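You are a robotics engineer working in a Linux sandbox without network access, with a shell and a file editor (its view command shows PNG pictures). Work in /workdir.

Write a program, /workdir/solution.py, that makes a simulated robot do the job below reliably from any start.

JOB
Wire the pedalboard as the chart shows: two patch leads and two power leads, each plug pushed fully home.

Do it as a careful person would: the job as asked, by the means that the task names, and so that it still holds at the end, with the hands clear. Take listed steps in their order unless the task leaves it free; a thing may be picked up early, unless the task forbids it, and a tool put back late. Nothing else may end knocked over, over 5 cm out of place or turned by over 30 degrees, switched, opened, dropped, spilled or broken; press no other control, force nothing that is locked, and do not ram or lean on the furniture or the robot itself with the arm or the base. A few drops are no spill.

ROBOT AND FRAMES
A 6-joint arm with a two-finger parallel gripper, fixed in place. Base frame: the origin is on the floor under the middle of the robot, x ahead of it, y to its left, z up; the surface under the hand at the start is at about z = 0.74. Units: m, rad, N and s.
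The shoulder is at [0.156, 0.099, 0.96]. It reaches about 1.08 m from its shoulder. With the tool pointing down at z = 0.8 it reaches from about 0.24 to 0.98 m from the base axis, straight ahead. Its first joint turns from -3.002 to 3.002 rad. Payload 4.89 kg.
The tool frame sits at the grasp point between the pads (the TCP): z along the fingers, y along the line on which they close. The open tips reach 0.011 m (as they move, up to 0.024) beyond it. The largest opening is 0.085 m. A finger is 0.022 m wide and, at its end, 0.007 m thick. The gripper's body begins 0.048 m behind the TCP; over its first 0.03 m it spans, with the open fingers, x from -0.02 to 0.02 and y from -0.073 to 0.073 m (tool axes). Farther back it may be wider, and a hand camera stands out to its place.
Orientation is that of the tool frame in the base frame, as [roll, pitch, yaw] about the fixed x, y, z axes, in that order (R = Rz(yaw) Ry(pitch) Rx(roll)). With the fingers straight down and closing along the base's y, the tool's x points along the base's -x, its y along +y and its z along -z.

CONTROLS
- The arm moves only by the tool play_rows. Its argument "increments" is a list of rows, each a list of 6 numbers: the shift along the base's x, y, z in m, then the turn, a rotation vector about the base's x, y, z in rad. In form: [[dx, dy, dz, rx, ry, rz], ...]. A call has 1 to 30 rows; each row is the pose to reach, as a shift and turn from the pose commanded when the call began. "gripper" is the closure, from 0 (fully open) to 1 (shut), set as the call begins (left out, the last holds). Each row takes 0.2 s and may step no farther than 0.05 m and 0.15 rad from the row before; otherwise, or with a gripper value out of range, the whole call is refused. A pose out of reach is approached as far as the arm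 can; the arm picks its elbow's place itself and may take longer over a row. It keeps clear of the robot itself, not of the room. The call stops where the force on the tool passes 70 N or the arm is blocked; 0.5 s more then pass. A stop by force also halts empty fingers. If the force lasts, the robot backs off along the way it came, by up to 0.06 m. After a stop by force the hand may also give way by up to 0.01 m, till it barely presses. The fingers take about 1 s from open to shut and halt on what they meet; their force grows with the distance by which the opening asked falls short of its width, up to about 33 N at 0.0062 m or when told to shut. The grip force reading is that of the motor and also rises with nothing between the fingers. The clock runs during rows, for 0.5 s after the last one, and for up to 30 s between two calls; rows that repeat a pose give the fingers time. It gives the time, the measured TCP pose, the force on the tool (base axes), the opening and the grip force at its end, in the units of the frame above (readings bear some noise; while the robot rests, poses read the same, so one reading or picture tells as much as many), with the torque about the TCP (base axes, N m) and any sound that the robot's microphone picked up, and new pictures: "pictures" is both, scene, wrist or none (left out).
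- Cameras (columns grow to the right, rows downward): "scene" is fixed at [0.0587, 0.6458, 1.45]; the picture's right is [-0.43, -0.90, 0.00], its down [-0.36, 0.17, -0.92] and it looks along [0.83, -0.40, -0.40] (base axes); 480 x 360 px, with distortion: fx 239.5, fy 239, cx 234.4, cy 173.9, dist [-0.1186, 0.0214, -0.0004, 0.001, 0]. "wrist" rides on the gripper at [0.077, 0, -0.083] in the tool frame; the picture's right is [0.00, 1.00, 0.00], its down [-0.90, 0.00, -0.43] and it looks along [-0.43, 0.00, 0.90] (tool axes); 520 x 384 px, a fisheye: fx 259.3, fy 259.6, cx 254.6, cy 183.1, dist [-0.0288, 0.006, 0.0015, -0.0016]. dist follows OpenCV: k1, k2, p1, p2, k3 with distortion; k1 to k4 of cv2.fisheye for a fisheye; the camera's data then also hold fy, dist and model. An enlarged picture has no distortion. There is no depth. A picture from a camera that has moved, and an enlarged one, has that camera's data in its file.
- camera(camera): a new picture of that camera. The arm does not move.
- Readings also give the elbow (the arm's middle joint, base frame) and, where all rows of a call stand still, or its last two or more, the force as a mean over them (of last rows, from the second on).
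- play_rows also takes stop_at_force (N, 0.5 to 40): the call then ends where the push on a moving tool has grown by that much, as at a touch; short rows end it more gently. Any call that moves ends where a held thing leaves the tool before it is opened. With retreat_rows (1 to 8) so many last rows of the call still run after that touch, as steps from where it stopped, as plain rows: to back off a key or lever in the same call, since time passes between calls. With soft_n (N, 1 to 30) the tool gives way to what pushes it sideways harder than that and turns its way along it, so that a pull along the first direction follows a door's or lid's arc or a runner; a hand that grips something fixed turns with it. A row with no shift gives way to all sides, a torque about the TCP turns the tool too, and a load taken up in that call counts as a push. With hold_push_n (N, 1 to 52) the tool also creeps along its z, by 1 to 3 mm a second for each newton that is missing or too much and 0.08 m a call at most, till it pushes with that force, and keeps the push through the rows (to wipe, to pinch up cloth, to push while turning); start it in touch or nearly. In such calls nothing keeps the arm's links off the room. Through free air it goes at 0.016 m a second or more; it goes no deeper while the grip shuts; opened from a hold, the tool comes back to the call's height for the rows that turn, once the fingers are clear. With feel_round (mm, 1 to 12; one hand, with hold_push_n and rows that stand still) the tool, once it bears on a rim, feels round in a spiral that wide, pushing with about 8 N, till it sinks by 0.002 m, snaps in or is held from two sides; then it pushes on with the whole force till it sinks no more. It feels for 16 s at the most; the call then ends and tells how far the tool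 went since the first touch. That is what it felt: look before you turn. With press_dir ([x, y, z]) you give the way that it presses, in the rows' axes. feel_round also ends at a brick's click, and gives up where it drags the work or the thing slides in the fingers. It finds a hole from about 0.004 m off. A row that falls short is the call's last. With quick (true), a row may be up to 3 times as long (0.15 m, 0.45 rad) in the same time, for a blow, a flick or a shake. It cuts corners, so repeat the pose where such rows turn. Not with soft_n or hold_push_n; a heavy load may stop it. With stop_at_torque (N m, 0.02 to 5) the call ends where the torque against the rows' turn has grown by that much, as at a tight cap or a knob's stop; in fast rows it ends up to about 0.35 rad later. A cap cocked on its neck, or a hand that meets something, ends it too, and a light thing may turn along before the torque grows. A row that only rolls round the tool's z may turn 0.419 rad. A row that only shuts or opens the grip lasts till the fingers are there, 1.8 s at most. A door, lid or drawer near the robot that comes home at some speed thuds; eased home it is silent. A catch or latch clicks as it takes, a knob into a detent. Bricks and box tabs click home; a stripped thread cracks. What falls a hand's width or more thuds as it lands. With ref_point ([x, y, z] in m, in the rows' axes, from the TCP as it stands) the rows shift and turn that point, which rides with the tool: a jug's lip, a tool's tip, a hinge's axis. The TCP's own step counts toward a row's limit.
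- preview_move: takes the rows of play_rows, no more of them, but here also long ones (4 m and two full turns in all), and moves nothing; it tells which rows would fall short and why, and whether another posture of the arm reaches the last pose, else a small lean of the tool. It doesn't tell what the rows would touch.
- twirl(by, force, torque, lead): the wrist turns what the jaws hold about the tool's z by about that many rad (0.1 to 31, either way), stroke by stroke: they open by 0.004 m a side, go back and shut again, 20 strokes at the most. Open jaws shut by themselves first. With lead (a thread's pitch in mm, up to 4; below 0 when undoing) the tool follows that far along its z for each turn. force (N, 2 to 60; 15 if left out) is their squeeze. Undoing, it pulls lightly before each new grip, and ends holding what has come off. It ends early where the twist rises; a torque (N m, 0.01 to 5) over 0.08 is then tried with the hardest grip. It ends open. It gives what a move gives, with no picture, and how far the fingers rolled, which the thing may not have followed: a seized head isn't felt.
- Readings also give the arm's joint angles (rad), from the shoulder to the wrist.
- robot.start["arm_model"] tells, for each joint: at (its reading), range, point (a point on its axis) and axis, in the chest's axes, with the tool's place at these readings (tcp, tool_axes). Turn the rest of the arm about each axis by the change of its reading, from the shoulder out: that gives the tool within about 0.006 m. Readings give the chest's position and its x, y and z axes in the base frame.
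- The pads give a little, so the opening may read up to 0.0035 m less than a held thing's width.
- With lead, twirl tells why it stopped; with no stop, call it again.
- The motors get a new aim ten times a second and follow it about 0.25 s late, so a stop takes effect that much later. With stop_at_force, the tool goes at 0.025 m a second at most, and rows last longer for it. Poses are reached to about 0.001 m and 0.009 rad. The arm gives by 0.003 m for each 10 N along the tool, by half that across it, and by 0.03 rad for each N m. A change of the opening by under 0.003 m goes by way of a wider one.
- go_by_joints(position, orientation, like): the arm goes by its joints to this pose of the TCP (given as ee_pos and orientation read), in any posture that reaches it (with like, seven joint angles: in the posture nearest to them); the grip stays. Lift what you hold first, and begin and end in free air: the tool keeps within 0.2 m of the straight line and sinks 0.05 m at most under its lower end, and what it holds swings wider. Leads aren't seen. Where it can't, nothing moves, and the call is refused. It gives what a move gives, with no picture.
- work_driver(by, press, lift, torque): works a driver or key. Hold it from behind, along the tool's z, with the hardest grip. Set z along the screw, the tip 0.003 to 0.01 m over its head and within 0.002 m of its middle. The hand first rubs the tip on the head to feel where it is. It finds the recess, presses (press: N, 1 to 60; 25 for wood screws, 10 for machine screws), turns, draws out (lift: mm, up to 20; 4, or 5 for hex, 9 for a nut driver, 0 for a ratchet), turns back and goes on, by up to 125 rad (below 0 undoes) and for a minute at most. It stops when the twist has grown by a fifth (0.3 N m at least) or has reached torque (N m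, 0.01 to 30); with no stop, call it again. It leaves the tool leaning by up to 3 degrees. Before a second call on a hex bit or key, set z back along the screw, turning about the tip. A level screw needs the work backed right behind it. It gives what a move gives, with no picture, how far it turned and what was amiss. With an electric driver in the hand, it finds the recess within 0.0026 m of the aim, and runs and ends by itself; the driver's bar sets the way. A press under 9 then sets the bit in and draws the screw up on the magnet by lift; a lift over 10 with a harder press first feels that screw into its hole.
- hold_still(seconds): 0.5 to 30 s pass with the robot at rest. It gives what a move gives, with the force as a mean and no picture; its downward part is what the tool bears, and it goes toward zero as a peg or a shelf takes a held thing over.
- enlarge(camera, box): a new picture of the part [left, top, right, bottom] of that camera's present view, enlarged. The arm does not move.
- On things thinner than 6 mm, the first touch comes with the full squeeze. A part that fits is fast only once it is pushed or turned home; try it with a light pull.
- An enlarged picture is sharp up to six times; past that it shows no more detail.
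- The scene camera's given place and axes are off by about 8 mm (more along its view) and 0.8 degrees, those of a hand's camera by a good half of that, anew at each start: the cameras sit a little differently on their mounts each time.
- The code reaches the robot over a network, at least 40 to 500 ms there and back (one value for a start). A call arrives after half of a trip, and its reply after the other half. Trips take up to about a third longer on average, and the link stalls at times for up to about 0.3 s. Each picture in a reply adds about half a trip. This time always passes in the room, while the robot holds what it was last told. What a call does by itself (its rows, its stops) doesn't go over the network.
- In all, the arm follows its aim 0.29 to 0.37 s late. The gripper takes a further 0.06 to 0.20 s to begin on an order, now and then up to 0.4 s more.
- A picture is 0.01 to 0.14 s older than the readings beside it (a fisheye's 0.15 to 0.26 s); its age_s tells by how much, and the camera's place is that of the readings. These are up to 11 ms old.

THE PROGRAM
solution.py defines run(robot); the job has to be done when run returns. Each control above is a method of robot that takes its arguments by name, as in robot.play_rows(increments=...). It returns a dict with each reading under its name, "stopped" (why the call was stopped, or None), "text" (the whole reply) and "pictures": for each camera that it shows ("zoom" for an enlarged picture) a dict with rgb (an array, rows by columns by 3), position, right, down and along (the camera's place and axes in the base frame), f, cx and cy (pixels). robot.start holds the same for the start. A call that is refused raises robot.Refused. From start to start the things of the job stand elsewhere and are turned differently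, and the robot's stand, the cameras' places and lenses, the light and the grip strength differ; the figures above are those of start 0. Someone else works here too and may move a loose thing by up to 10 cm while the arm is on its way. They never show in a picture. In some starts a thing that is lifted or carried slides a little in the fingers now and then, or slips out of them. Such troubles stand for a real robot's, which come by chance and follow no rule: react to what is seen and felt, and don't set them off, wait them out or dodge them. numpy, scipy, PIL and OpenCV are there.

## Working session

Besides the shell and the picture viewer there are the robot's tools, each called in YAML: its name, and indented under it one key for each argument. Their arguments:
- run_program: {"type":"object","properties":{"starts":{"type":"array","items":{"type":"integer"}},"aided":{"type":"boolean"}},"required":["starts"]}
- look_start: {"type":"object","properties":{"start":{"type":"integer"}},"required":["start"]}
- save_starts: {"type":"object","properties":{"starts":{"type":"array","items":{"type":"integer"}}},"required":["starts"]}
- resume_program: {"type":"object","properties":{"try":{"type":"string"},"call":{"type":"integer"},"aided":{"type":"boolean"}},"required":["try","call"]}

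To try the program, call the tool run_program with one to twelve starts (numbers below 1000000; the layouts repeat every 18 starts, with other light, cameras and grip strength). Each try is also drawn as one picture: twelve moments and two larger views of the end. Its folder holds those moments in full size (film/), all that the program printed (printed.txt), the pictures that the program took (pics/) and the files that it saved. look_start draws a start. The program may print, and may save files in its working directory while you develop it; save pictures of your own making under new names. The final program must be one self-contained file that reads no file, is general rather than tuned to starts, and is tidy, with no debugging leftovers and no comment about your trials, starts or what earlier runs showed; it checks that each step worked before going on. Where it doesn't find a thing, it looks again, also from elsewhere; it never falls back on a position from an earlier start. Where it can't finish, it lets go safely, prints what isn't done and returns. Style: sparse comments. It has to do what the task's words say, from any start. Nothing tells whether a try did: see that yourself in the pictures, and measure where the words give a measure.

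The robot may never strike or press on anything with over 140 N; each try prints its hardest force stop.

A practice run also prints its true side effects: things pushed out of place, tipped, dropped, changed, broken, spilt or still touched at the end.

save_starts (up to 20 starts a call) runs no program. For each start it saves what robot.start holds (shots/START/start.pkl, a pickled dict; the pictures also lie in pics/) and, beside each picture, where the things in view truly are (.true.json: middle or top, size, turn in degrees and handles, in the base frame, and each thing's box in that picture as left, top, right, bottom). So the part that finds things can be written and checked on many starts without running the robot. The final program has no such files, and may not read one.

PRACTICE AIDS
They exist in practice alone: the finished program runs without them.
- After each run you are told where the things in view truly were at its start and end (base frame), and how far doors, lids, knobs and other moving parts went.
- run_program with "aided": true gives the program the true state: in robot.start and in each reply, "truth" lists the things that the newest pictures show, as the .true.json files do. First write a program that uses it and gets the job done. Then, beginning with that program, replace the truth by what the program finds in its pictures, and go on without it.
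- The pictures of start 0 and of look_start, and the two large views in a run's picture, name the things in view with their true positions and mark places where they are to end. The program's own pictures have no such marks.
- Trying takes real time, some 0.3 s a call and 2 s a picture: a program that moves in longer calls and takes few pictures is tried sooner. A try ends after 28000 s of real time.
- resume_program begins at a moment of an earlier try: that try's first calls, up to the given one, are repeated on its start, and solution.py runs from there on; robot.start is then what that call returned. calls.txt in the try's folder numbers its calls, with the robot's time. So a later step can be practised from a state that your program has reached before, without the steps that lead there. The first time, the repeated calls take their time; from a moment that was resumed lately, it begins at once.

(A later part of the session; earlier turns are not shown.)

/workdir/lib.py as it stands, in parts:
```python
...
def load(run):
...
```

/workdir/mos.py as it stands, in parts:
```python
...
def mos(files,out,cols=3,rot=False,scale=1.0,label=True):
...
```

```bash
cd /workdir && ls -la . src keep keep/* | head -100
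```

```text
.:
total 104
drwxr-xr-x  9 agent agent  4096 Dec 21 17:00 .
drwxr-xr-x 22 root  root   4096 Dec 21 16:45 ..
-rw-r--r--  1 agent agent  2493 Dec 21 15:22 base.py
-rw-r--r--  1 agent agent  3813 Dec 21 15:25 cal0.py
-rw-r--r--  1 agent agent  1103 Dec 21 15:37 cal1.py
-rw-r--r--  1 agent agent   300 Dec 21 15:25 cal10.pkl
-rw-r--r--  1 agent agent  1146 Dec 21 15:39 dims.py
-rw-r--r--  1 agent agent  2520 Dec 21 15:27 e1.py
drwxr-xr-x  8 agent agent  4096 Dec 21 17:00 keep
-rw-r--r--  1 agent agent   634 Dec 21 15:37 lib.py
-rw-r--r--  1 agent agent   917 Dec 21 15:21 mos.py
-rw-r--r--  1 agent agent   196 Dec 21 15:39 mount10.pkl
drwxr-xr-x  2 agent agent  4096 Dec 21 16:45 pics
drwxr-xr-x 23 agent agent  4096 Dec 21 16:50 runs
drwxr-xr-x 20 agent agent  4096 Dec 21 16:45 shots
-rw-r--r--  1 agent agent 26677 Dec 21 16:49 solution.py
drwxr-xr-x  2 agent agent  4096 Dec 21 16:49 src
drwxr-xr-x  3 agent agent  4096 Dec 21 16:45 start0
drwxr-xr-x  2 agent agent  4096 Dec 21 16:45 v

keep:
total 32
drwxr-xr-x 8 agent agent 4096 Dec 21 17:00 .
drwxr-xr-x 9 agent agent 4096 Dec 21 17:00 ..
drwxr-xr-x 4 agent agent 4096 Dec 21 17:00 009_start0
drwxr-xr-x 4 agent agent 4096 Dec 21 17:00 009_start13
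drwxr-xr-x 4 agent agent 4096 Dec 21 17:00 009_start15
drwxr-xr-x 4 agent agent 4096 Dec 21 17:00 009_start16
drwxr-xr-x 4 agent agent 4096 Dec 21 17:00 009_start5
drwxr-xr-x 4 agent agent 4096 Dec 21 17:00 009_start7

keep/009_start0:
total 1284
drwxr-xr-x 4 agent agent    4096 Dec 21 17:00 .
drwxr-xr-x 8 agent agent    4096 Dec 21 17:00 ..
-rw-r--r-- 1 agent agent     606 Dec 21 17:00 calls.txt
drwxr-xr-x 2 agent agent    4096 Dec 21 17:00 film
-rw-r--r-- 1 agent agent 1149289 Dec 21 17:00 film.png
-rw-r--r-- 1 agent agent  102648 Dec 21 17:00 log.pkl
drwxr-xr-x 2 agent agent    4096 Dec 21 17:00 pics
-rw-r--r-- 1 agent agent     398 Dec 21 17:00 printed.txt
-rw-r--r-- 1 agent agent   26677 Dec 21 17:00 solution.py
-rw-r--r-- 1 agent agent    2575 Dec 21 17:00 trace.txt

keep/009_start13:
total 1768
drwxr-xr-x 4 agent agent    4096 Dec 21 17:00 .
drwxr-xr-x 8 agent agent    4096 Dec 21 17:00 ..
-rw-r--r-- 1 agent agent    4211 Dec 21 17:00 calls.txt
drwxr-xr-x 2 agent agent    4096 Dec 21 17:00 film
-rw-r--r-- 1 agent agent 1059520 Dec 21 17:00 film.png
-rw-r--r-- 1 agent agent  675701 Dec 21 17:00 log.pkl
drwxr-xr-x 2 agent agent    4096 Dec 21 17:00 pics
-rw-r--r-- 1 agent agent       0 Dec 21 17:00 printed.txt
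-rw-r--r-- 1 agent agent   26677 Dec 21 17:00 solution.py
-rw-r--r-- 1 agent agent   19298 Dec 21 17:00 trace.txt

keep/009_start15:
total 2148
drwxr-xr-x 4 agent agent    4096 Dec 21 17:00 .
drwxr-xr-x 8 agent agent    4096 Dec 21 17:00 ..
-rw-r--r-- 1 agent agent    3535 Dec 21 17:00 calls.txt
drwxr-xr-x 2 agent agent    4096 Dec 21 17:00 film
-rw-r--r-- 1 agent agent 1551727 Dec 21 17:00 film.png
-rw-r--r-- 1 agent agent  569900 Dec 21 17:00 log.pkl
drwxr-xr-x 2 agent agent    4096 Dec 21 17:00 pics
-rw-r--r-- 1 agent agent     398 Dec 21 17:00 printed.txt
-rw-r--r-- 1 agent agent   26677 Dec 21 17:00 solution.py
-rw-r--r-- 1 agent agent   16428 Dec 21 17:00 trace.txt

keep/009_start16:
total 2188
drwxr-xr-x 4 agent agent    4096 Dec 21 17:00 .
drwxr-xr-x 8 agent agent    4096 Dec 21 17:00 ..
-rw-r--r-- 1 agent agent    5904 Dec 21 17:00 calls.txt
drwxr-xr-x 2 agent agent    4096 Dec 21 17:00 film
-rw-r--r-- 1 agent agent 1216305 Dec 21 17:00 film.png
-rw-r--r-- 1 agent agent  941592 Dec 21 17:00 log.pkl
drwxr-xr-x 2 agent agent    4096 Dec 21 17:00 pics
-rw-r--r-- 1 agent agent       0 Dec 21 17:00 printed.txt
-rw-r--r-- 1 agent agent   26677 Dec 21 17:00 solution.py
-rw-r--r-- 1 agent agent   27335 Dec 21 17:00 trace.txt

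keep/009_start5:
total 2292
drwxr-xr-x 4 agent agent    4096 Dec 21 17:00 .
drwxr-xr-x 8 agent agent    4096 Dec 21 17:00 ..
-rw-r--r-- 1 agent agent    5337 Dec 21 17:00 calls.txt
drwxr-xr-x 2 agent agent    4096 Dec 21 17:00 film
-rw-r--r-- 1 agent agent 1404969 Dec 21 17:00 film.png
-rw-r--r-- 1 agent agent  852205 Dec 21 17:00 log.pkl
drwxr-xr-x 2 agent agent    4096 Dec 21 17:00 pics
-rw-r--r-- 1 agent agent       0 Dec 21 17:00 printed.txt
-rw-r--r-- 1 agent agent   26677 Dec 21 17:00 solution.py
-rw-r--r-- 1 agent agent   24663 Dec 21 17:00 trace.txt

keep/009_start7:
```

```bash
cd /workdir && cat src/10_core.py src/20_board.py src/30_plug.py
```

```text
"""Wire the pedalboard: two patch leads, then two power leads."""
import cv2
import numpy as np
from scipy import ndimage
from scipy.optimize import least_squares
from scipy.spatial.transform import Rotation as Rot

MM = 1e-3
UP = np.array([0.0, 0.0, 1.0])
TABLE_Z = 0.74
CAM_PLACE = np.array([0.077, 0.0, -0.0835])
CAM_AXES = np.array([[0.0, 1.0, 0.0], [-0.9026, 0.0, -0.4305], [-0.4305, 0.0, 0.9026]])


class Trouble(Exception):
    """A step did not work out."""


def heading(yaw, pitch=0.0):
    return np.array([np.cos(yaw) * np.cos(pitch), np.sin(yaw) * np.cos(pitch), np.sin(pitch)])


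def wrap(angle):
    return (angle + np.pi) % (2 * np.pi) - np.pi


def hand_turn(yaw, lean):
    """Fingers down, leaning forward by `lean` along the heading `yaw`."""
    return Rot.from_euler('ZY', [yaw, -lean]) * Rot.from_euler('y', np.pi)


class View:
    """A wrist picture with its camera, corrected by the mount's error."""

    def __init__(self, pic, mount):
        self.pic = pic
        self.rgb = pic.get('rgb')
        axes = np.array([pic['right'], pic['down'], pic['along']], float)
        self.tool_R = Rot.from_matrix(axes.T @ CAM_AXES)
        self.place = np.asarray(pic['position'], float) + mount[:3] @ axes
        self.axes = Rot.from_rotvec(mount[3:]).as_matrix().T @ axes
        self.f = np.array([pic['f'], pic.get('fy', pic['f'])], float)
        self.centre = np.array([pic['cx'], pic['cy']], float)
        self.dist = pic['dist'] if pic.get('model') == 'fisheye' else None

    def bend(self, angle):
        return angle * (1 + sum(k * angle ** (2 * i + 2) for i, k in enumerate(self.dist)))

    def project(self, points):
        q = (np.asarray(points) - self.place) @ self.axes.T
        if self.dist is None:
            scale = 1 / np.maximum(q[..., 2], 1e-4)
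        else:
            r = np.hypot(q[..., 0], q[..., 1]) + 1e-12
            scale = self.bend(np.arctan2(r, q[..., 2])) / r
        return q[..., :2] * scale[..., None] * self.f + self.centre

    def on_level(self, pixel, z):
        xy = (np.asarray(pixel, float) - self.centre) / self.f
        depth = 1.0
        if self.dist is not None:
            r = angle = np.linalg.norm(xy) + 1e-12
            for _ in range(6):
                angle += r - self.bend(angle)
            depth = r / np.tan(angle)
        ray = np.r_[xy, depth] @ self.axes
        return self.place + ray * (z - self.place[2]) / min(ray[2], -1e-3)

    def sample(self, points, image=None):
        """The picture's values at a 2-D array of points."""
        uv = self.project(points).astype(np.float32)
        image = self.rgb if image is None else image
        return cv2.remap(image.astype(np.float32), uv[..., 0], uv[..., 1], cv2.INTER_LINEAR)


class Arm:
    def __init__(self, robot):
        self.robot = robot
        self.lens = {k: v for k, v in robot.start['pictures']['wrist'].items() if k != 'rgb'}
        self.size = robot.start['pictures']['wrist']['rgb'].shape[1::-1]
        self.mount = np.zeros(6)
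        self.read(robot.start)
        self.aim_p, self.aim_R, self.samples = self.p, self.R, 1

    def read(self, reply):
        self.reply = reply
        self.p = np.array(reply['ee_pos'], float)
        self.R = Rot.from_euler('xyz', reply['orientation'])
        self.force = np.array(reply.get('mean force', reply['force']), float)
        self.width = reply['grip_width']

    def move(self, *poses, step=0.04, hold=0, free=True, **options):
        """Go through (place, turn) poses. False if the move was stopped."""
        path, p0, R0 = [], self.aim_p, self.aim_R
        for p, R in poses:
            turn = (R * R0.inv()).as_rotvec()
            n = int(max(1, np.ceil(np.linalg.norm(p - p0) / step),
                        np.ceil(np.linalg.norm(turn) / min(0.13, max(0.04, 5 * step)))))
            path += [(p0 + (p - p0) * k / n, Rot.from_rotvec(turn * k / n) * R0) for k in range(1, n + 1)]
            p0, R0 = p, R
        path += [(p0, R0)] * hold
        while path:
            part, path = path[:20], path[20:]
            rows = [np.r_[p - self.aim_p, (R * self.aim_R.inv()).as_rotvec()].tolist() for p, R in part]
            self.read(self.robot.play_rows(increments=rows, **options))
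            options.pop('gripper', None)
            if self.reply['stopped']:
                self.aim_p, self.aim_R, self.samples = self.p, self.R, 1
                return False
            self.aim_p, self.aim_R = part[-1]
        if free and poses:
            # The joints move in coarse steps, so the commanded pose is known only as a mean of readings.
            self.samples = min(self.samples + 1, 6)
            self.aim_p = self.aim_p + (self.p - self.aim_p) / self.samples
            self.aim_R = Rot.from_rotvec((self.R * self.aim_R.inv()).as_rotvec() / self.samples) * self.aim_R
        return True

    def shift(self, by, **options):
        return self.move((self.aim_p + by, self.aim_R), **options)

    def grip(self, opening):
        self.move(hold=3, gripper=float(np.clip(1 - opening / 0.085, 0, 1)))

    def rest(self):
        self.read(self.robot.hold_still(seconds=0.5))

    def look(self):
        return View(self.robot.camera(camera='wrist')['pictures']['wrist'], self.mount)

    def zoom(self, target, radius):
        """An enlarged picture of a ball of that radius round the target."""
        axes = self.R.apply(CAM_AXES)
        view = View(dict(self.lens, position=self.p + self.R.apply(CAM_PLACE),
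                         right=axes[0], down=axes[1], along=axes[2]), self.mount)
        half = np.clip(view.f[0] * np.arctan(radius / np.linalg.norm(target - view.place)), 30, 170)
        middle = np.clip(view.project(target), half, np.array(self.size) - half)
        box = [int(round(v)) for v in (*(middle - half), *(middle + half))]
        return View(self.robot.enlarge(camera='wrist', box=box)['pictures']['zoom'], self.mount)

    @staticmethod
    def facing(target, yaw, lean, distance):
        """The pose from which the camera looks straight at the target."""
        R = hand_turn(yaw, lean)
        return target - R.apply(CAM_AXES[2] * distance + CAM_PLACE), R


# Sockets along the pedals' common front, in mm to the left of the board's middle.
PEDALS = {
    'fuzz': {'IN': 205.2, 'OUT': 142.8},
    'chorus': {'IN': 87.2, '9V': 56.0, 'OUT': 24.8},
    'supply': {'A': -38.8, 'B': -79.1},
    'delay': {'IN': -142.8, '9V': -174.0, 'OUT': -205.2},
}
SOCKET_HEIGHT = 0.0417


def pedal_middle(pedal):
    return np.mean(list(PEDALS[pedal].values())) * MM


def ring_pattern(label, pitch):
    """Zero-mean template of a socket and the disc that it covers."""
    jack = label in ('IN', 'OUT')
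    reach = 6.6 if jack else 5.1
    g = np.arange(-int(reach * MM / pitch), int(reach * MM / pitch) + 1) * pitch / MM
    r = np.hypot(g[None], g[:, None])
    edge = lambda at: np.tanh((r - at) / 0.35)
    disc = (r <= reach).astype(np.float32)
    shape = edge(3.65) if jack else edge(3.1) - edge(3.9)
    shape = (shape - (shape * disc).sum() / disc.sum()) * disc
    return (shape / np.linalg.norm(shape)).astype(np.float32), disc


def ring_match(grey, label, pitch):
    shape, disc = ring_pattern(label, pitch)
    total = cv2.filter2D(grey, -1, disc)
    spread = cv2.filter2D(grey * grey, -1, disc) - total * total / disc.sum()
    return cv2.filter2D(grey, -1, shape) / np.sqrt(np.maximum(spread, 0) + 4 * disc.sum())


def peak(score):
    """Sub-pixel (row, column) and height of a map's maximum."""
    i, j = np.unravel_index(score[1:-1, 1:-1].argmax(), np.array(score.shape) - 2)
    bump = lambda a, b, c: np.clip((a - c) / min(2 * (a - 2 * b + c), -1e-9), -1, 1)
    return (np.array([i + 1 + bump(*score[i:i + 3, j + 1]), j + 1 + bump(*score[i + 1, j:j + 3])]),
            score[i + 1, j + 1])


class Board:
    """The pedalboard: the middle of its row of sockets and the heading into them."""

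    def __init__(self, middle, yaw):
        self.middle, self.yaw = np.array(middle, float), yaw
        self.inward, self.left = heading(yaw), heading(yaw + np.pi / 2)
        self.table = self.middle[2] - SOCKET_HEIGHT

    def at(self, left, inward=0.0, up=0.0):
        return self.middle + left * self.left + inward * self.inward + up * UP

    def socket(self, pedal, label):
        return self.at(PEDALS[pedal][label] * MM)

    def front(self, view, middle, half_width, half_height, pitch):
        """The picture, laid flat on the pedals' front round `middle`."""
        across = np.arange(-round(half_width / pitch), round(half_width / pitch) + 1) * pitch
        up = np.arange(-round(half_height / pitch), round(half_height / pitch) + 1) * pitch
        grid = middle + across[None, :, None] * self.left + up[:, None, None] * UP
        return view.sample(grid, view.rgb.min(axis=2))

    def ring(self, view, near, label, slack):
        """Where on the front a socket shows within `slack` of `near`, and how well."""
        pitch = 0.2 * MM
        k = round(7 * MM / pitch)
        score = ring_match(self.front(view, near, slack + 7 * MM, slack + 7 * MM, pitch), label, pitch)[k:-k, k:-k]
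        spot, quality = peak(score)
        up, left = (spot - (np.array(score.shape) - 1) / 2) * pitch
        return near + up * UP + left * self.left, quality

    def rings(self, view, pedal, slack, labels=None):
        """Pixels of a pedal's sockets, found together as a row."""
        pitch, best = 0.4 * MM, (0.0, None)
        labels = list(labels or PEDALS[pedal])
        offsets = {s: PEDALS[pedal][s] * MM - pedal_middle(pedal) for s in labels}
        for depth in np.linspace(-slack, slack, 2 * int(slack / 0.006) + 3):
            middle = self.at(pedal_middle(pedal), depth)
            grey = self.front(view, middle, slack + 0.04, 0.02, pitch)
            score = np.mean([np.roll(cv2.dilate(ring_match(grey, s, pitch), np.ones((5, 5))),
                                     -round(offsets[s] / pitch), axis=1) for s in labels], axis=0)[18:-18, 98:-98]
            spot, quality = peak(cv2.GaussianBlur(score, (0, 0), 1.5))
            up, left = (spot - (np.array(score.shape) - 1) / 2) * pitch
            if quality > best[0]:
                best = quality, middle + up * UP + left * self.left
        if best[0] < 0.55:
            return {}
        found = {s: self.ring(view, best[1] + offsets[s] * self.left, s, 2.5 * MM) for s in labels}
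        return {s: view.project(spot) for s, (spot, quality) in found.items() if quality > 0.6}


def spot_board(view):
    """The board's rough place, from the row of red, blue and green pedals."""
    r, g, b = cv2.GaussianBlur(view.rgb.astype(np.float32), (0, 0), 1).transpose(2, 0, 1) + 4
    masks = {'fuzz': (r > 2.1 * g) & (r > 2.1 * b) & (r > 50),
             'chorus': (b > 1.3 * r) & (b > 1.03 * g) & (b > 45),
             'delay': (g > 1.17 * r) & (g > 1.25 * b) & (g > 45)}
    spots = []
    for mask in masks.values():
        mask = cv2.morphologyEx(mask.astype(np.uint8), cv2.MORPH_OPEN, np.ones((2, 2)))
        mask = cv2.morphologyEx(mask, cv2.MORPH_CLOSE, np.ones((5, 5)))
        _, _, stats, middles = cv2.connectedComponentsWithStats(mask)
        big = [i for i in np.argsort(-stats[1:, 4])[:6] + 1 if stats[i, 4] > 120]
        spots.append([view.on_level(middles[i], TABLE_Z + 0.058) for i in big])
    lefts, best = np.array([pedal_middle(p) for p in masks]), (0.03, None)
    for row in ([a, b, c] for a in spots[0] for b in spots[1] for c in spots[2]):
        along = row[0] - row[2]
        yaw = np.arctan2(along[1], along[0]) - np.pi / 2
        middles = np.array(row) - lefts[:, None] * heading(yaw + np.pi / 2)
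        middle = middles.mean(axis=0) - 0.047 * heading(yaw)
        misfit = np.linalg.norm(middles - middles.mean(axis=0), axis=1).max()
        if misfit < best[0] and abs(wrap(yaw)) < 1.0 and np.hypot(*middle[:2]) < 1.1:
            best = misfit, Board([*middle[:2], TABLE_Z + SOCKET_HEIGHT], wrap(yaw))
    return best[1]


def fit_board(board, sightings, mount, calibrate):
    """Fit the board, and if asked the camera's mount, to (picture, pedal, pixels) sightings."""
    def unpack(x):
        return Board(board.middle + x[:3] * MM, board.yaw + x[3] * MM), (mount + x[4:] * MM if calibrate else mount)

    def misses(x):
        trial, trial_mount = unpack(x)
        out = []
        for pic, pedal, pixels in sightings:
            view = View(pic, trial_mount)
            for label, pixel in pixels.items():
                spot = trial.socket(pedal, label)
                out += list((view.project(spot) - pixel) / view.f * np.linalg.norm(spot - view.place) / MM)
        return np.array(out)

    spread = np.array([50, 50, 1.5, 60, 4, 4, 7, 7, 7, 7]) if calibrate else np.array([10, 10, 0.15, 15])
    x = least_squares(lambda x: np.r_[misses(x) / 0.15, x / spread], np.zeros(len(spread)),
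                      loss='soft_l1', f_scale=2.0, diff_step=None).x
    return (*unpack(x), np.sqrt(np.mean(misses(x) ** 2)) * MM)


class Kind:
    """A plug's make: a pin, an eight-sided body and a black boot. Given in mm, kept in m."""

    def __init__(self, pin, pin_r, body, half, boot, boot_r, cable_r, holds):
        self.pin, self.pin_r, self.half, self.cable_r = pin * MM, pin_r * MM, half * MM, cable_r * MM
        self.rear, self.length = (pin + body) * MM, (pin + body + boot) * MM
        self.middle = (self.pin + self.rear) / 2
        self.holds = np.array(holds) * MM
        corner = half / np.cos(np.pi / 8)
        self.parts = {
            'pin': self.solid(16, [(0, 0.4 * pin_r), (1.6, pin_r), (pin, pin_r)]),
            'body': self.solid(8, [(pin, corner - 0.8), (pin + 0.8, corner),
                                   (pin + body - 2.2, corner), (pin + body, 0.68 * corner)]),
            'boot': self.solid(16, [(pin + body, boot_r[0]), (pin + body + boot, boot_r[1])]),
            'cable': self.solid(16, [(pin + body + boot, cable_r), (pin + body + boot + 6, cable_r)]),
        }

    def solid(self, sides, rings):
        turn = (np.arange(sides) + 0.5) * 2 * np.pi / sides
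        return np.array([[self.middle - back * MM, r * MM * np.cos(a), r * MM * np.sin(a)]
                         for back, r in rings for a in turn])


PATCH = Kind(pin=30, pin_r=3.17, body=35, half=6.65, boot=8.7, boot_r=(4.0, 3.0), cable_r=2.5, holds=(48, 45, 52, 56))
POWER = Kind(pin=9.5, pin_r=2.75, body=26, half=5.58, boot=9, boot_r=(3.3, 2.2), cable_r=2.0, holds=(24.5, 28))

# The chart: each lead's make and its two sockets, from left to right.
LEADS = {
    'yellow': (PATCH, [('fuzz', 'OUT'), ('chorus', 'IN')]),
    'orange': (PATCH, [('chorus', 'OUT'), ('delay', 'IN')]),
    'white': (POWER, [('chorus', '9V'), ('supply', 'A')]),
    'purple': (POWER, [('supply', 'B'), ('delay', '9V')]),
}


class Plug:
    """A plug's pose: the middle of its body and its turn, x toward the tip."""

    def __init__(self, colour, middle, turn):
        self.colour, self.kind = colour, LEADS[colour][0]
        self.middle, self.turn = np.array(middle, float), turn
        self.axis, self.side, _ = turn.as_matrix().T
        self.yaw, self.pitch = np.arctan2(self.axis[1], self.axis[0]), np.arcsin(np.clip(self.axis[2], -1, 1))

    @classmethod
    def level(cls, colour, middle, yaw):
        return cls(colour, middle, Rot.from_euler('z', yaw))

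    @classmethod
    def seated(cls, colour, board, socket):
        kind = LEADS[colour][0]
        return cls.level(colour, board.socket(*socket) - (kind.middle - kind.pin) * board.inward, board.yaw)

    def at(self, back):
        """The point on the axis that far behind the tip."""
        return self.middle + np.multiply.outer(self.kind.middle - np.asarray(back), self.axis)

    def place(self, points):
        return self.middle + points @ self.turn.as_matrix().T

    def nudged(self, by):
        """Shifted along its own x, y, z, then turned about its own z and y."""
        return Plug(self.colour, self.place(np.array(by[:3])), self.turn * Rot.from_euler('ZY', by[3:]))

    def carried(self, p, R):
        return Plug(self.colour, p + R.apply(self.middle), R * self.turn)

    def seen_from(self, p, R):
        return Plug(self.colour, R.inv().apply(self.middle - p), R.inv() * self.turn)
```

```bash
cd /workdir && cat src/dev.py src/e_common.py src/e_data.py lib.py mos.py
```

```text
import pickle, time
class Spy:
    def __init__(s, robot):
        s._r = robot; s.start = robot.start; s.Refused = robot.Refused; s.log = []; s.tag = ''; s.n = 0
        s.truth = robot.start.get('truth'); s.txt = open('trace.txt', 'w'); s.extra = []; s.npic = 0
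    def __getattr__(s, name):
        f = getattr(s._r, name)
        def call(**kw):
            r = f(**kw); s.n += 1
            if r.get('truth'): s.truth = r['truth']
            e = {k: v for k, v in r.items() if k not in ('pictures', 'text')}
            e['pictures'] = {c: {k: v for k, v in p.items() if k != 'rgb'} for c, p in r.get('pictures', {}).items()}
            s.npic += len(e['pictures'])
            e.update(call=name, n=s.n, tag=s.tag, kw=kw, where=[f.function for f in __import__('inspect').stack(0)[1:6]]); s.log.append(e)
            o = {k: v for k, v in kw.items() if k != 'increments'}
            if 'ee_pos' in r:
                snd = [l for l in r['text'].split('\n') if any(w in l for w in ('sound', 'click', 'thud', 'heard'))]
                s.say(f"  #{s.n} {name[:4]}{len(kw.get('increments', []))} {e['where'][1:3]} {o or ''} t{r['t']} p{r['ee_pos']} F{r.get('mean force', r['force'])} w{r['grip_width']} {r['stopped'] or ''} {snd or ''}")
            else: s.say(f"  #{s.n} {name} pic{s.npic - 1} {e['where'][1:3]}")
            return r
        return call
    def say(s, *a):
        print(*a, file=s.txt, flush=True)
    def save(s): pickle.dump(dict(log=s.log, extra=s.extra), open('log.pkl', 'wb'))

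rad = np.radians
def survey(arm):
    arm.move((np.array([0.68, 0.0, 1.06]), hand_turn(0, rad(28))), hold=1)
    board = spot_board(arm.look()); sight = []
    for pedal, yaw, lean, dist in [('chorus', 0, 30, .22), ('fuzz', -30, 35, .2), ('chorus', 35, 15, .19), ('supply', -35, 40, .24), ('delay', 30, 35, .2), ('delay', -10, 10, .25)]:
        t = board.at(pedal_middle(pedal))
        arm.move(arm.facing(t, board.yaw + rad(yaw), rad(lean), dist)); arm.rest()
        v = arm.zoom(t, 0.06 if sight else 0.075)
        px = board.rings(v, pedal, 0.012 if len(sight) > 1 else 0.03)
        if px:
            sight.append((v.pic, pedal, px)); board, arm.mount, rms = fit_board(board, sight, np.zeros(6), True)
    arm.robot.say('board', board.middle.round(4), np.degrees(board.yaw).round(2), (arm.mount * 1e3).round(1), round(rms * 1e3, 3))
    arm.robot.extra.append(('mount', arm.mount, board.middle, board.yaw))
    return board
def recheck(arm, board, pedal):
    t = board.at(pedal_middle(pedal))
    arm.move((np.r_[arm.p[:2], max(arm.p[2], 0.86)], arm.R), arm.facing(t, board.yaw, rad(25), 0.2)); arm.rest()
    v = arm.zoom(t, 0.06); px = board.rings(v, pedal, 0.012)
    if px:
        b, _, rms = fit_board(board, [(v.pic, pedal, px)], arm.mount, False)
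        arm.robot.say('recheck', list(px), ((b.at(pedal_middle(pedal)) - t) * 1e3).round(1), np.degrees(b.yaw - board.yaw).round(2)); board = b
    return board
def tplugs(robot, colour):
    return sorted([t for t in robot.truth if t['name'].startswith(colour) and 'plug' in t['name']], key=lambda t: -t['centre'][1])
def tgrasp(arm, t, lean=rad(12)):
    patch = 'patch' in t['name']
    yaw = rad(t['yaw'] + 90); d = heading(yaw); R = hand_turn(yaw, lean)
    tip = np.array(t['centre']) + d * (0.0365 if patch else 0.0225); tip[2] = 0.7467 if patch else 0.7456
    g = tip - d * (0.048 if patch else 0.0245)
    axis = R.apply([0, 0, 1.])
    ft = g + axis * (g[2] - 0.7408 - 0.011 * np.sin(lean)) / np.cos(lean)
    p = ft - axis * 0.0237
    arm.move((np.r_[arm.p[:2], max(arm.p[2], 0.85)], arm.R), (p + 0.05 * UP, R), gripper=1 - (0.021 if patch else 0.019) / 0.085)
    arm.move((p + 0.012 * UP, R), hold=1)
    arm.move((p, R), step=0.002, stop_at_force=4)
    arm.zoom(g, 0.04)
    arm.grip(0)
    loc = arm.R.inv().apply(tip - arm.p); loc[1] = 0
    arm.zoom(g, 0.04)
    return loc, g - tip

def truth_plugs(robot, colour, board):
    out = []
    for t in tplugs(robot, colour):
        k = LEADS[colour][0]; yaw = rad(t['yaw'] + 90)
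        m = np.array(t['centre']) + heading(yaw) * (k.length / 2 - k.middle)
        if m[2] < 0.748: m[2] = 0.74 + k.half
        out.append(Plug.level(colour, m, yaw))
    return out
def hand_for(plug, back, lean, clear):
    R = hand_turn(plug.yaw, lean); axis = R.apply(UP); g = plug.at(back)
    tipz = 0.74 + clear + 0.011 * np.sin(lean)
    return g + axis * ((g[2] - tipz) / np.cos(lean) - 0.0237), R
def travel(arm, p, R, **kw):
    z = max(arm.p[2], p[2], 0.865)
    poses = [(np.r_[arm.aim_p[:2], max(0.865, arm.aim_p[2])], arm.aim_R)] if arm.p[2] < 0.86 else []
    if p[2] < 0.86: poses.append((np.r_[p[:2], 0.865], R))
    arm.move(*poses, (p, R), **kw)
def above(arm, target, yaw, h, back):
    R = hand_turn(yaw, 0)
    p = target + h * UP - back * heading(yaw) - R.apply(CAM_PLACE)
    r = np.hypot(p[0] - 0.06, p[1])
    if r > 0.87: p[:2] -= (p[:2] - [0.06, 0]) * (1 - 0.87 / r)
    travel(arm, p, R, hold=2)
def locate(arm, board, seated):
    travel(arm, *arm.facing(board.at(0, 0.05, 0.035), board.yaw, rad(29), 0.31)); arm.rest()
    S = []
    for pedal in ('fuzz', 'delay'):
        labels = [l for l in PEDALS[pedal] if (pedal, l) not in seated]
        v = arm.zoom(board.at(pedal_middle(pedal)), 0.055)
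        px = board.rings(v, pedal, 0.008, labels)
        if px: S.append((v.pic, pedal, px))
    if S:
        b, _, rms = fit_board(board, S, arm.mount, False)
        arm.robot.say('locate', [list(s[2]) for s in S], ((b.middle - board.middle) * 1e3).round(1), np.degrees(b.yaw - board.yaw).round(2), round(rms * 1e3, 2)); board = b
    return board
def run(robot):
    robot = Spy(robot); say = robot.say
    try:
        arm = Arm(robot); board = survey(arm); lean = rad(12); seated = []
        board = locate(arm, board, seated)
        for colour, (kind, socks) in LEADS.items():
            socks = list(socks)
            for k in range(2):
                robot.tag = 'wide'; P = []
                mid = np.mean([PEDALS[p][l] for p, l in socks]) * MM
                for left in sorted((0.24, 0, -0.24), key=lambda y: abs(y - mid)):
                    t = board.at(left, -0.13, -0.036)
                    above(arm, t, board.yaw, 0.32, 0.06); arm.zoom(t, 0.16)
                    P = [p for p in truth_plugs(robot, colour, board) if p.middle[2] < 0.775]
                    if len(P) == 2 - k: break
                if not P: say('no plug'); break
                if len(P) == 2:
                    j = 1 if np.mean([(p.middle - board.middle) @ board.left for p in P]) > mid else 0
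                    plug, sock = P[j], socks.pop(j)
                else: plug, sock = P[0], socks.pop(0)
                say('PLUG', colour, sock, plug.middle.round(3), np.degrees(plug.yaw).round())
                if abs(wrap(plug.yaw)) > 2 or (plug.middle - board.middle) @ board.inward > -0.05: say('skip'); continue
                robot.tag = 'top'; above(arm, plug.middle, board.yaw, 0.21, 0.02); arm.zoom(plug.middle, 0.07)
                plug = min(truth_plugs(robot, colour, board) or [plug], key=lambda q: np.linalg.norm(q.middle - plug.middle))
                if k == 0 and colour in ('orange', 'purple'):
                    robot.tag = 'high'
                    p, R = hand_for(plug, kind.holds[0], 0, 0.0052)
                    travel(arm, p + 0.012 * UP, R, gripper=1 - (2 * kind.half + 0.008) / 0.085); arm.move((p, R), step=0.004, hold=1)
                    arm.grip(0); arm.shift(0.02 * UP, step=0.007); arm.zoom(plug.middle + 0.02 * UP, 0.04)
                    say('HIGH', arm.width, [(t['centre'], t['yaw'], t['tilt']) for t in tplugs(robot, colour)])
                    arm.move((p + 0.001 * UP, R), step=0.007); arm.grip(2 * kind.half + 0.008)
                robot.tag = 'hover'
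                p, R = hand_for(plug, kind.holds[0], lean, 0.0008)
                travel(arm, p + 0.05 * UP, R, hold=2, gripper=1 - (2 * kind.half + 0.008) / 0.085); arm.zoom(plug.middle, 0.045)
                plug = min(truth_plugs(robot, colour, board) or [plug], key=lambda q: np.linalg.norm(q.middle - plug.middle))
                p, R = hand_for(plug, kind.holds[0], lean, 0.0008)
                arm.move((p + 0.014 * UP, R)); arm.move((p, R), step=0.003, stop_at_force=4)
                arm.grip(0); held = plug.seen_from(arm.p, arm.R); held = Plug(colour, held.middle * [1, 0, 1], hand_turn(0, lean).inv())
                say('width', arm.width)
                robot.tag = 'held'; arm.zoom(plug.middle, 0.04); robot.log[-1]['held'] = (colour, held.middle, held.turn.as_quat())
                R = hand_turn(board.yaw, lean); S = board.socket(*sock); n = board.inward
                goal = S - R.apply(held.at(0))
                arm.move((arm.aim_p + 0.06 * UP, arm.aim_R), (goal - 0.04 * n + 0.028 * UP, R), (goal - 0.013 * n, R), step=0.02, hold=2)
                robot.tag = 'pre'; v = arm.zoom(held.carried(arm.p, arm.R).at(kind.length / 2 - 0.006), kind.length / 2 + 0.008); robot.log[-1]['held'] = (colour, held.middle, held.turn.as_quat()); robot.log[-1]['sock'] = (board.middle, board.yaw, sock)
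                spot, q = board.ring(v, S, sock[1], 0.004); say('ring', ((spot - S) * 1e3).round(1), round(q, 2), 'width', arm.width)
                c = held.carried(arm.p, arm.R).at(kind.length / 2)
                say('inhand', [((np.array(t['centre']) - c).round(4) * 1e3, t['yaw'], t['tilt']) for t in tplugs(robot, colour) if t['centre'][2] > 0.77 and abs(t['centre'][1] - c[1]) < 0.02])
                if arm.width < 0.008: say('lost'); arm.grip(0.02); continue
                robot.tag = 'push'; arm.move((goal - 0.003 * n, R), step=0.005); o = []
                for depth in np.r_[2.5, np.arange(6, kind.pin * 1e3 - 3, 8), kind.pin * 1e3 + np.arange(0, 8, 1.2)]:
                    arm.move((goal + depth * MM * n, R), step=0.004, hold=2, free=False)
                    q = held.carried(arm.p, arm.R).at(0) - S; o.append(f"{q @ n * 1e3:.1f}:{-arm.force @ n:.1f}")
                    if -arm.force @ n > 15: break
                say('push', *o, 'side', arm.force.round(1))
                arm.shift(-0.0015 * n, free=False); arm.grip(2 * kind.half + 0.007); arm.shift(0.03 * UP, step=0.01)
                seated.append(sock); robot.tag = 'locate'; board = locate(arm, board, seated)
                robot.tag = 'seat'; arm.zoom(Plug.seated(colour, board, sock).middle, 0.04); robot.log[-1]['sock'] = (board.middle, board.yaw, sock, colour)
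    finally:
        robot.save()
import glob,pickle,os,cv2,numpy as np
def load(run):
    d=pickle.load(open(run+'/log.pkl','rb'))
    files=sorted(f for f in glob.glob(run+'/pics/*.png') if not os.path.basename(f).startswith('000_'))
    k=0; pics=[]
    for e in d['log']:
        for c,p in sorted(e['pictures'].items()):
            p['file']=files[k]; k+=1; p['e']=e; pics.append(p)
    d['pics']=pics
    return d
def rgb(p):
    if 'rgb' not in p: p['rgb']=cv2.imread(p['file'])[...,::-1].copy()
    return p
def code(*names):
    return '\n'.join(open(f).read() for f in sorted(glob.glob('/workdir/src/[0-9]*.py')) if not names or any(n in f for n in names))
import cv2,numpy as np,sys
def mos(files,out,cols=3,rot=False,scale=1.0,label=True):
    ims=[]
    for f in files:
        i=cv2.imread(f) if isinstance(f,str) else f
        if rot: i=cv2.rotate(i,cv2.ROTATE_180)
        if scale!=1: i=cv2.resize(i,None,fx=scale,fy=scale,interpolation=cv2.INTER_CUBIC if scale>1 else cv2.INTER_AREA)
        i=np.ascontiguousarray(i)
        if label and isinstance(f,str): cv2.putText(i,'/'.join(f.split('/')[-3::2]),(3,14),0,0.45,(0,255,255),1)
        ims.append(i)
    h=max(i.shape[0] for i in ims); w=max(i.shape[1] for i in ims)
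    ims=[cv2.copyMakeBorder(i,0,h-i.shape[0],0,w-i.shape[1],0) for i in ims]
    while len(ims)%cols: ims.append(np.zeros_like(ims[0]))
    cv2.imwrite(out,np.vstack([np.hstack(ims[r:r+cols]) for r in range(0,len(ims),cols)]))
if __name__=='__main__':
    mos(sys.argv[5:],sys.argv[1],int(sys.argv[2]),bool(int(sys.argv[3])),float(sys.argv[4]))
```

```bash
cd /workdir && cat > v/ls.py <<'E'
import sys; sys.path.insert(0,'/workdir')
from lib import *
d=load(sys.argv[1])
for i,p in enumerate(d['pics']): print(i,p['e']['tag'],p['file'][-14:],end=' | ')
E
python3 v/ls.py keep/009_start16; ls keep/*/pics | wc -l; ls runs; python3 - <<'E'
import sys; sys.path.insert(0,'/workdir')
from lib import *
from mos import mos
d=load('keep/009_start16')
f=[p['file'] for p in d['pics'] if p['e']['tag'] in('wide',)]
print(cv2.imread(f[0]).shape)
mos(f[:9],'v/a.png',3,True,0.8)
E
```

```text
0  /002_wrist.png | 1  s/006_zoom.png | 2  s/009_zoom.png | 3  s/013_zoom.png | 4  s/017_zoom.png | 5  s/020_zoom.png | 6  s/024_zoom.png | 7  s/028_zoom.png | 8  s/029_zoom.png | 9 wide s/031_zoom.png | 10 top s/034_zoom.png | 11 hover s/036_zoom.png | 12 held s/041_zoom.png | 13 pre s/043_zoom.png | 14 locate s/065_zoom.png | 15 locate s/066_zoom.png | 16 seat s/067_zoom.png | 17 wide s/070_zoom.png | 18 top s/072_zoom.png | 19 hover s/075_zoom.png | 20 held s/079_zoom.png | 21 pre s/082_zoom.png | 22 locate s/104_zoom.png | 23 locate s/105_zoom.png | 24 seat s/106_zoom.png | 25 wide s/108_zoom.png | 26 top s/111_zoom.png | 27 high s/117_zoom.png | 28 hover s/121_zoom.png | 29 held s/126_zoom.png | 30 pre s/128_zoom.png | 31 locate s/149_zoom.png | 32 locate s/150_zoom.png | 33 seat s/151_zoom.png | 34 wide s/153_zoom.png | 35 top s/156_zoom.png | 36 hover s/158_zoom.png | 37 held s/162_zoom.png | 38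 pre s/165_zoom.png | 39 locate s/184_zoom.png | 40 locate s/185_zoom.png | 41 seat s/186_zoom.png | 42 wide s/188_zoom.png | 43 top s/190_zoom.png | 44 hover s/192_zoom.png | 45 held s/197_zoom.png | 46 pre s/199_zoom.png | 47 locate s/216_zoom.png | 48 locate s/217_zoom.png | 49 seat s/218_zoom.png | 50 wide s/221_zoom.png | 51 top s/223_zoom.png | 52 hover s/225_zoom.png | 53 held s/229_zoom.png | 54 pre s/231_zoom.png | 55 locate s/248_zoom.png | 56 locate s/249_zoom.png | 57 seat s/250_zoom.png | 58 wide s/252_zoom.png | 59 top s/254_zoom.png | 60 high s/260_zoom.png | 61 hover s/264_zoom.png | 62 held s/268_zoom.png | 63 pre s/270_zoom.png | 64 locate s/287_zoom.png | 65 locate s/288_zoom.png | 66 seat s/289_zoom.png | 67 wide s/291_zoom.png | 68 top s/293_zoom.png | 69 hover s/295_zoom.png | 70 held s/299_zoom.png | 71 pre s/302_zoom.png | 72 locate s/319_zoom.png | 73 locate s/320_zoom.png | 74 seat s/321_zoom.png | 691
002_start10
003_start10
004_start10
005_start10
006_start3
006_start7
007_start0
007_start1
007_start2
007_start4
007_start5
007_start6
007_start8
007_start9
008_start2
009_start0
009_start13
009_start15
009_start16
009_start5
009_start7
(520, 520, 3)
```

View /workdir/v/a.png

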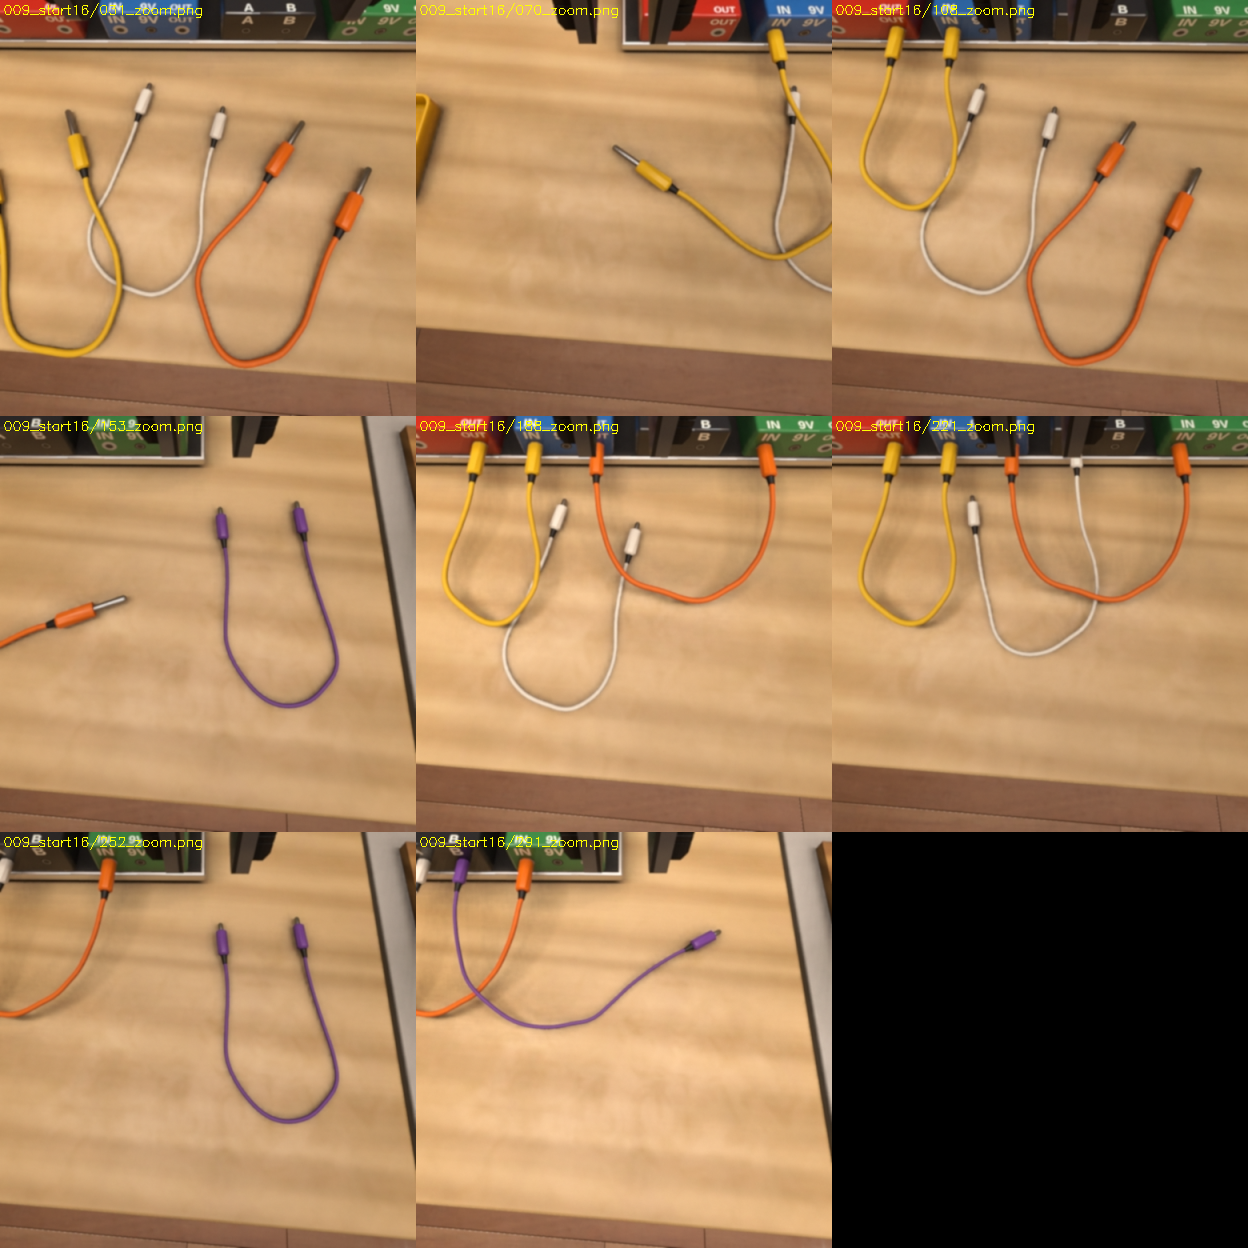

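```bash
cd /workdir && python3 - <<'E'
import sys; sys.path.insert(0,'/workdir')
from lib import *
from mos import mos
d=load('keep/009_start16')
P=d['pics']
f=[P[i]['file'] for i in (10,11,12,13,16, 35,36,37,38,41, 43,44,45,46,49, 68,69,70,71,74)]
mos(f,'v/a.png',5,True,0.6)
for s in (7,):
    d=load(f'keep/009_start{s}')
    f=[p['file'] for p in d['pics'] if p['e']['tag'] in('top','hover','held','pre','seat')]
    mos(f[:30],'v/b.png',6,True,0.5)
E
```

```text
(no output)
```

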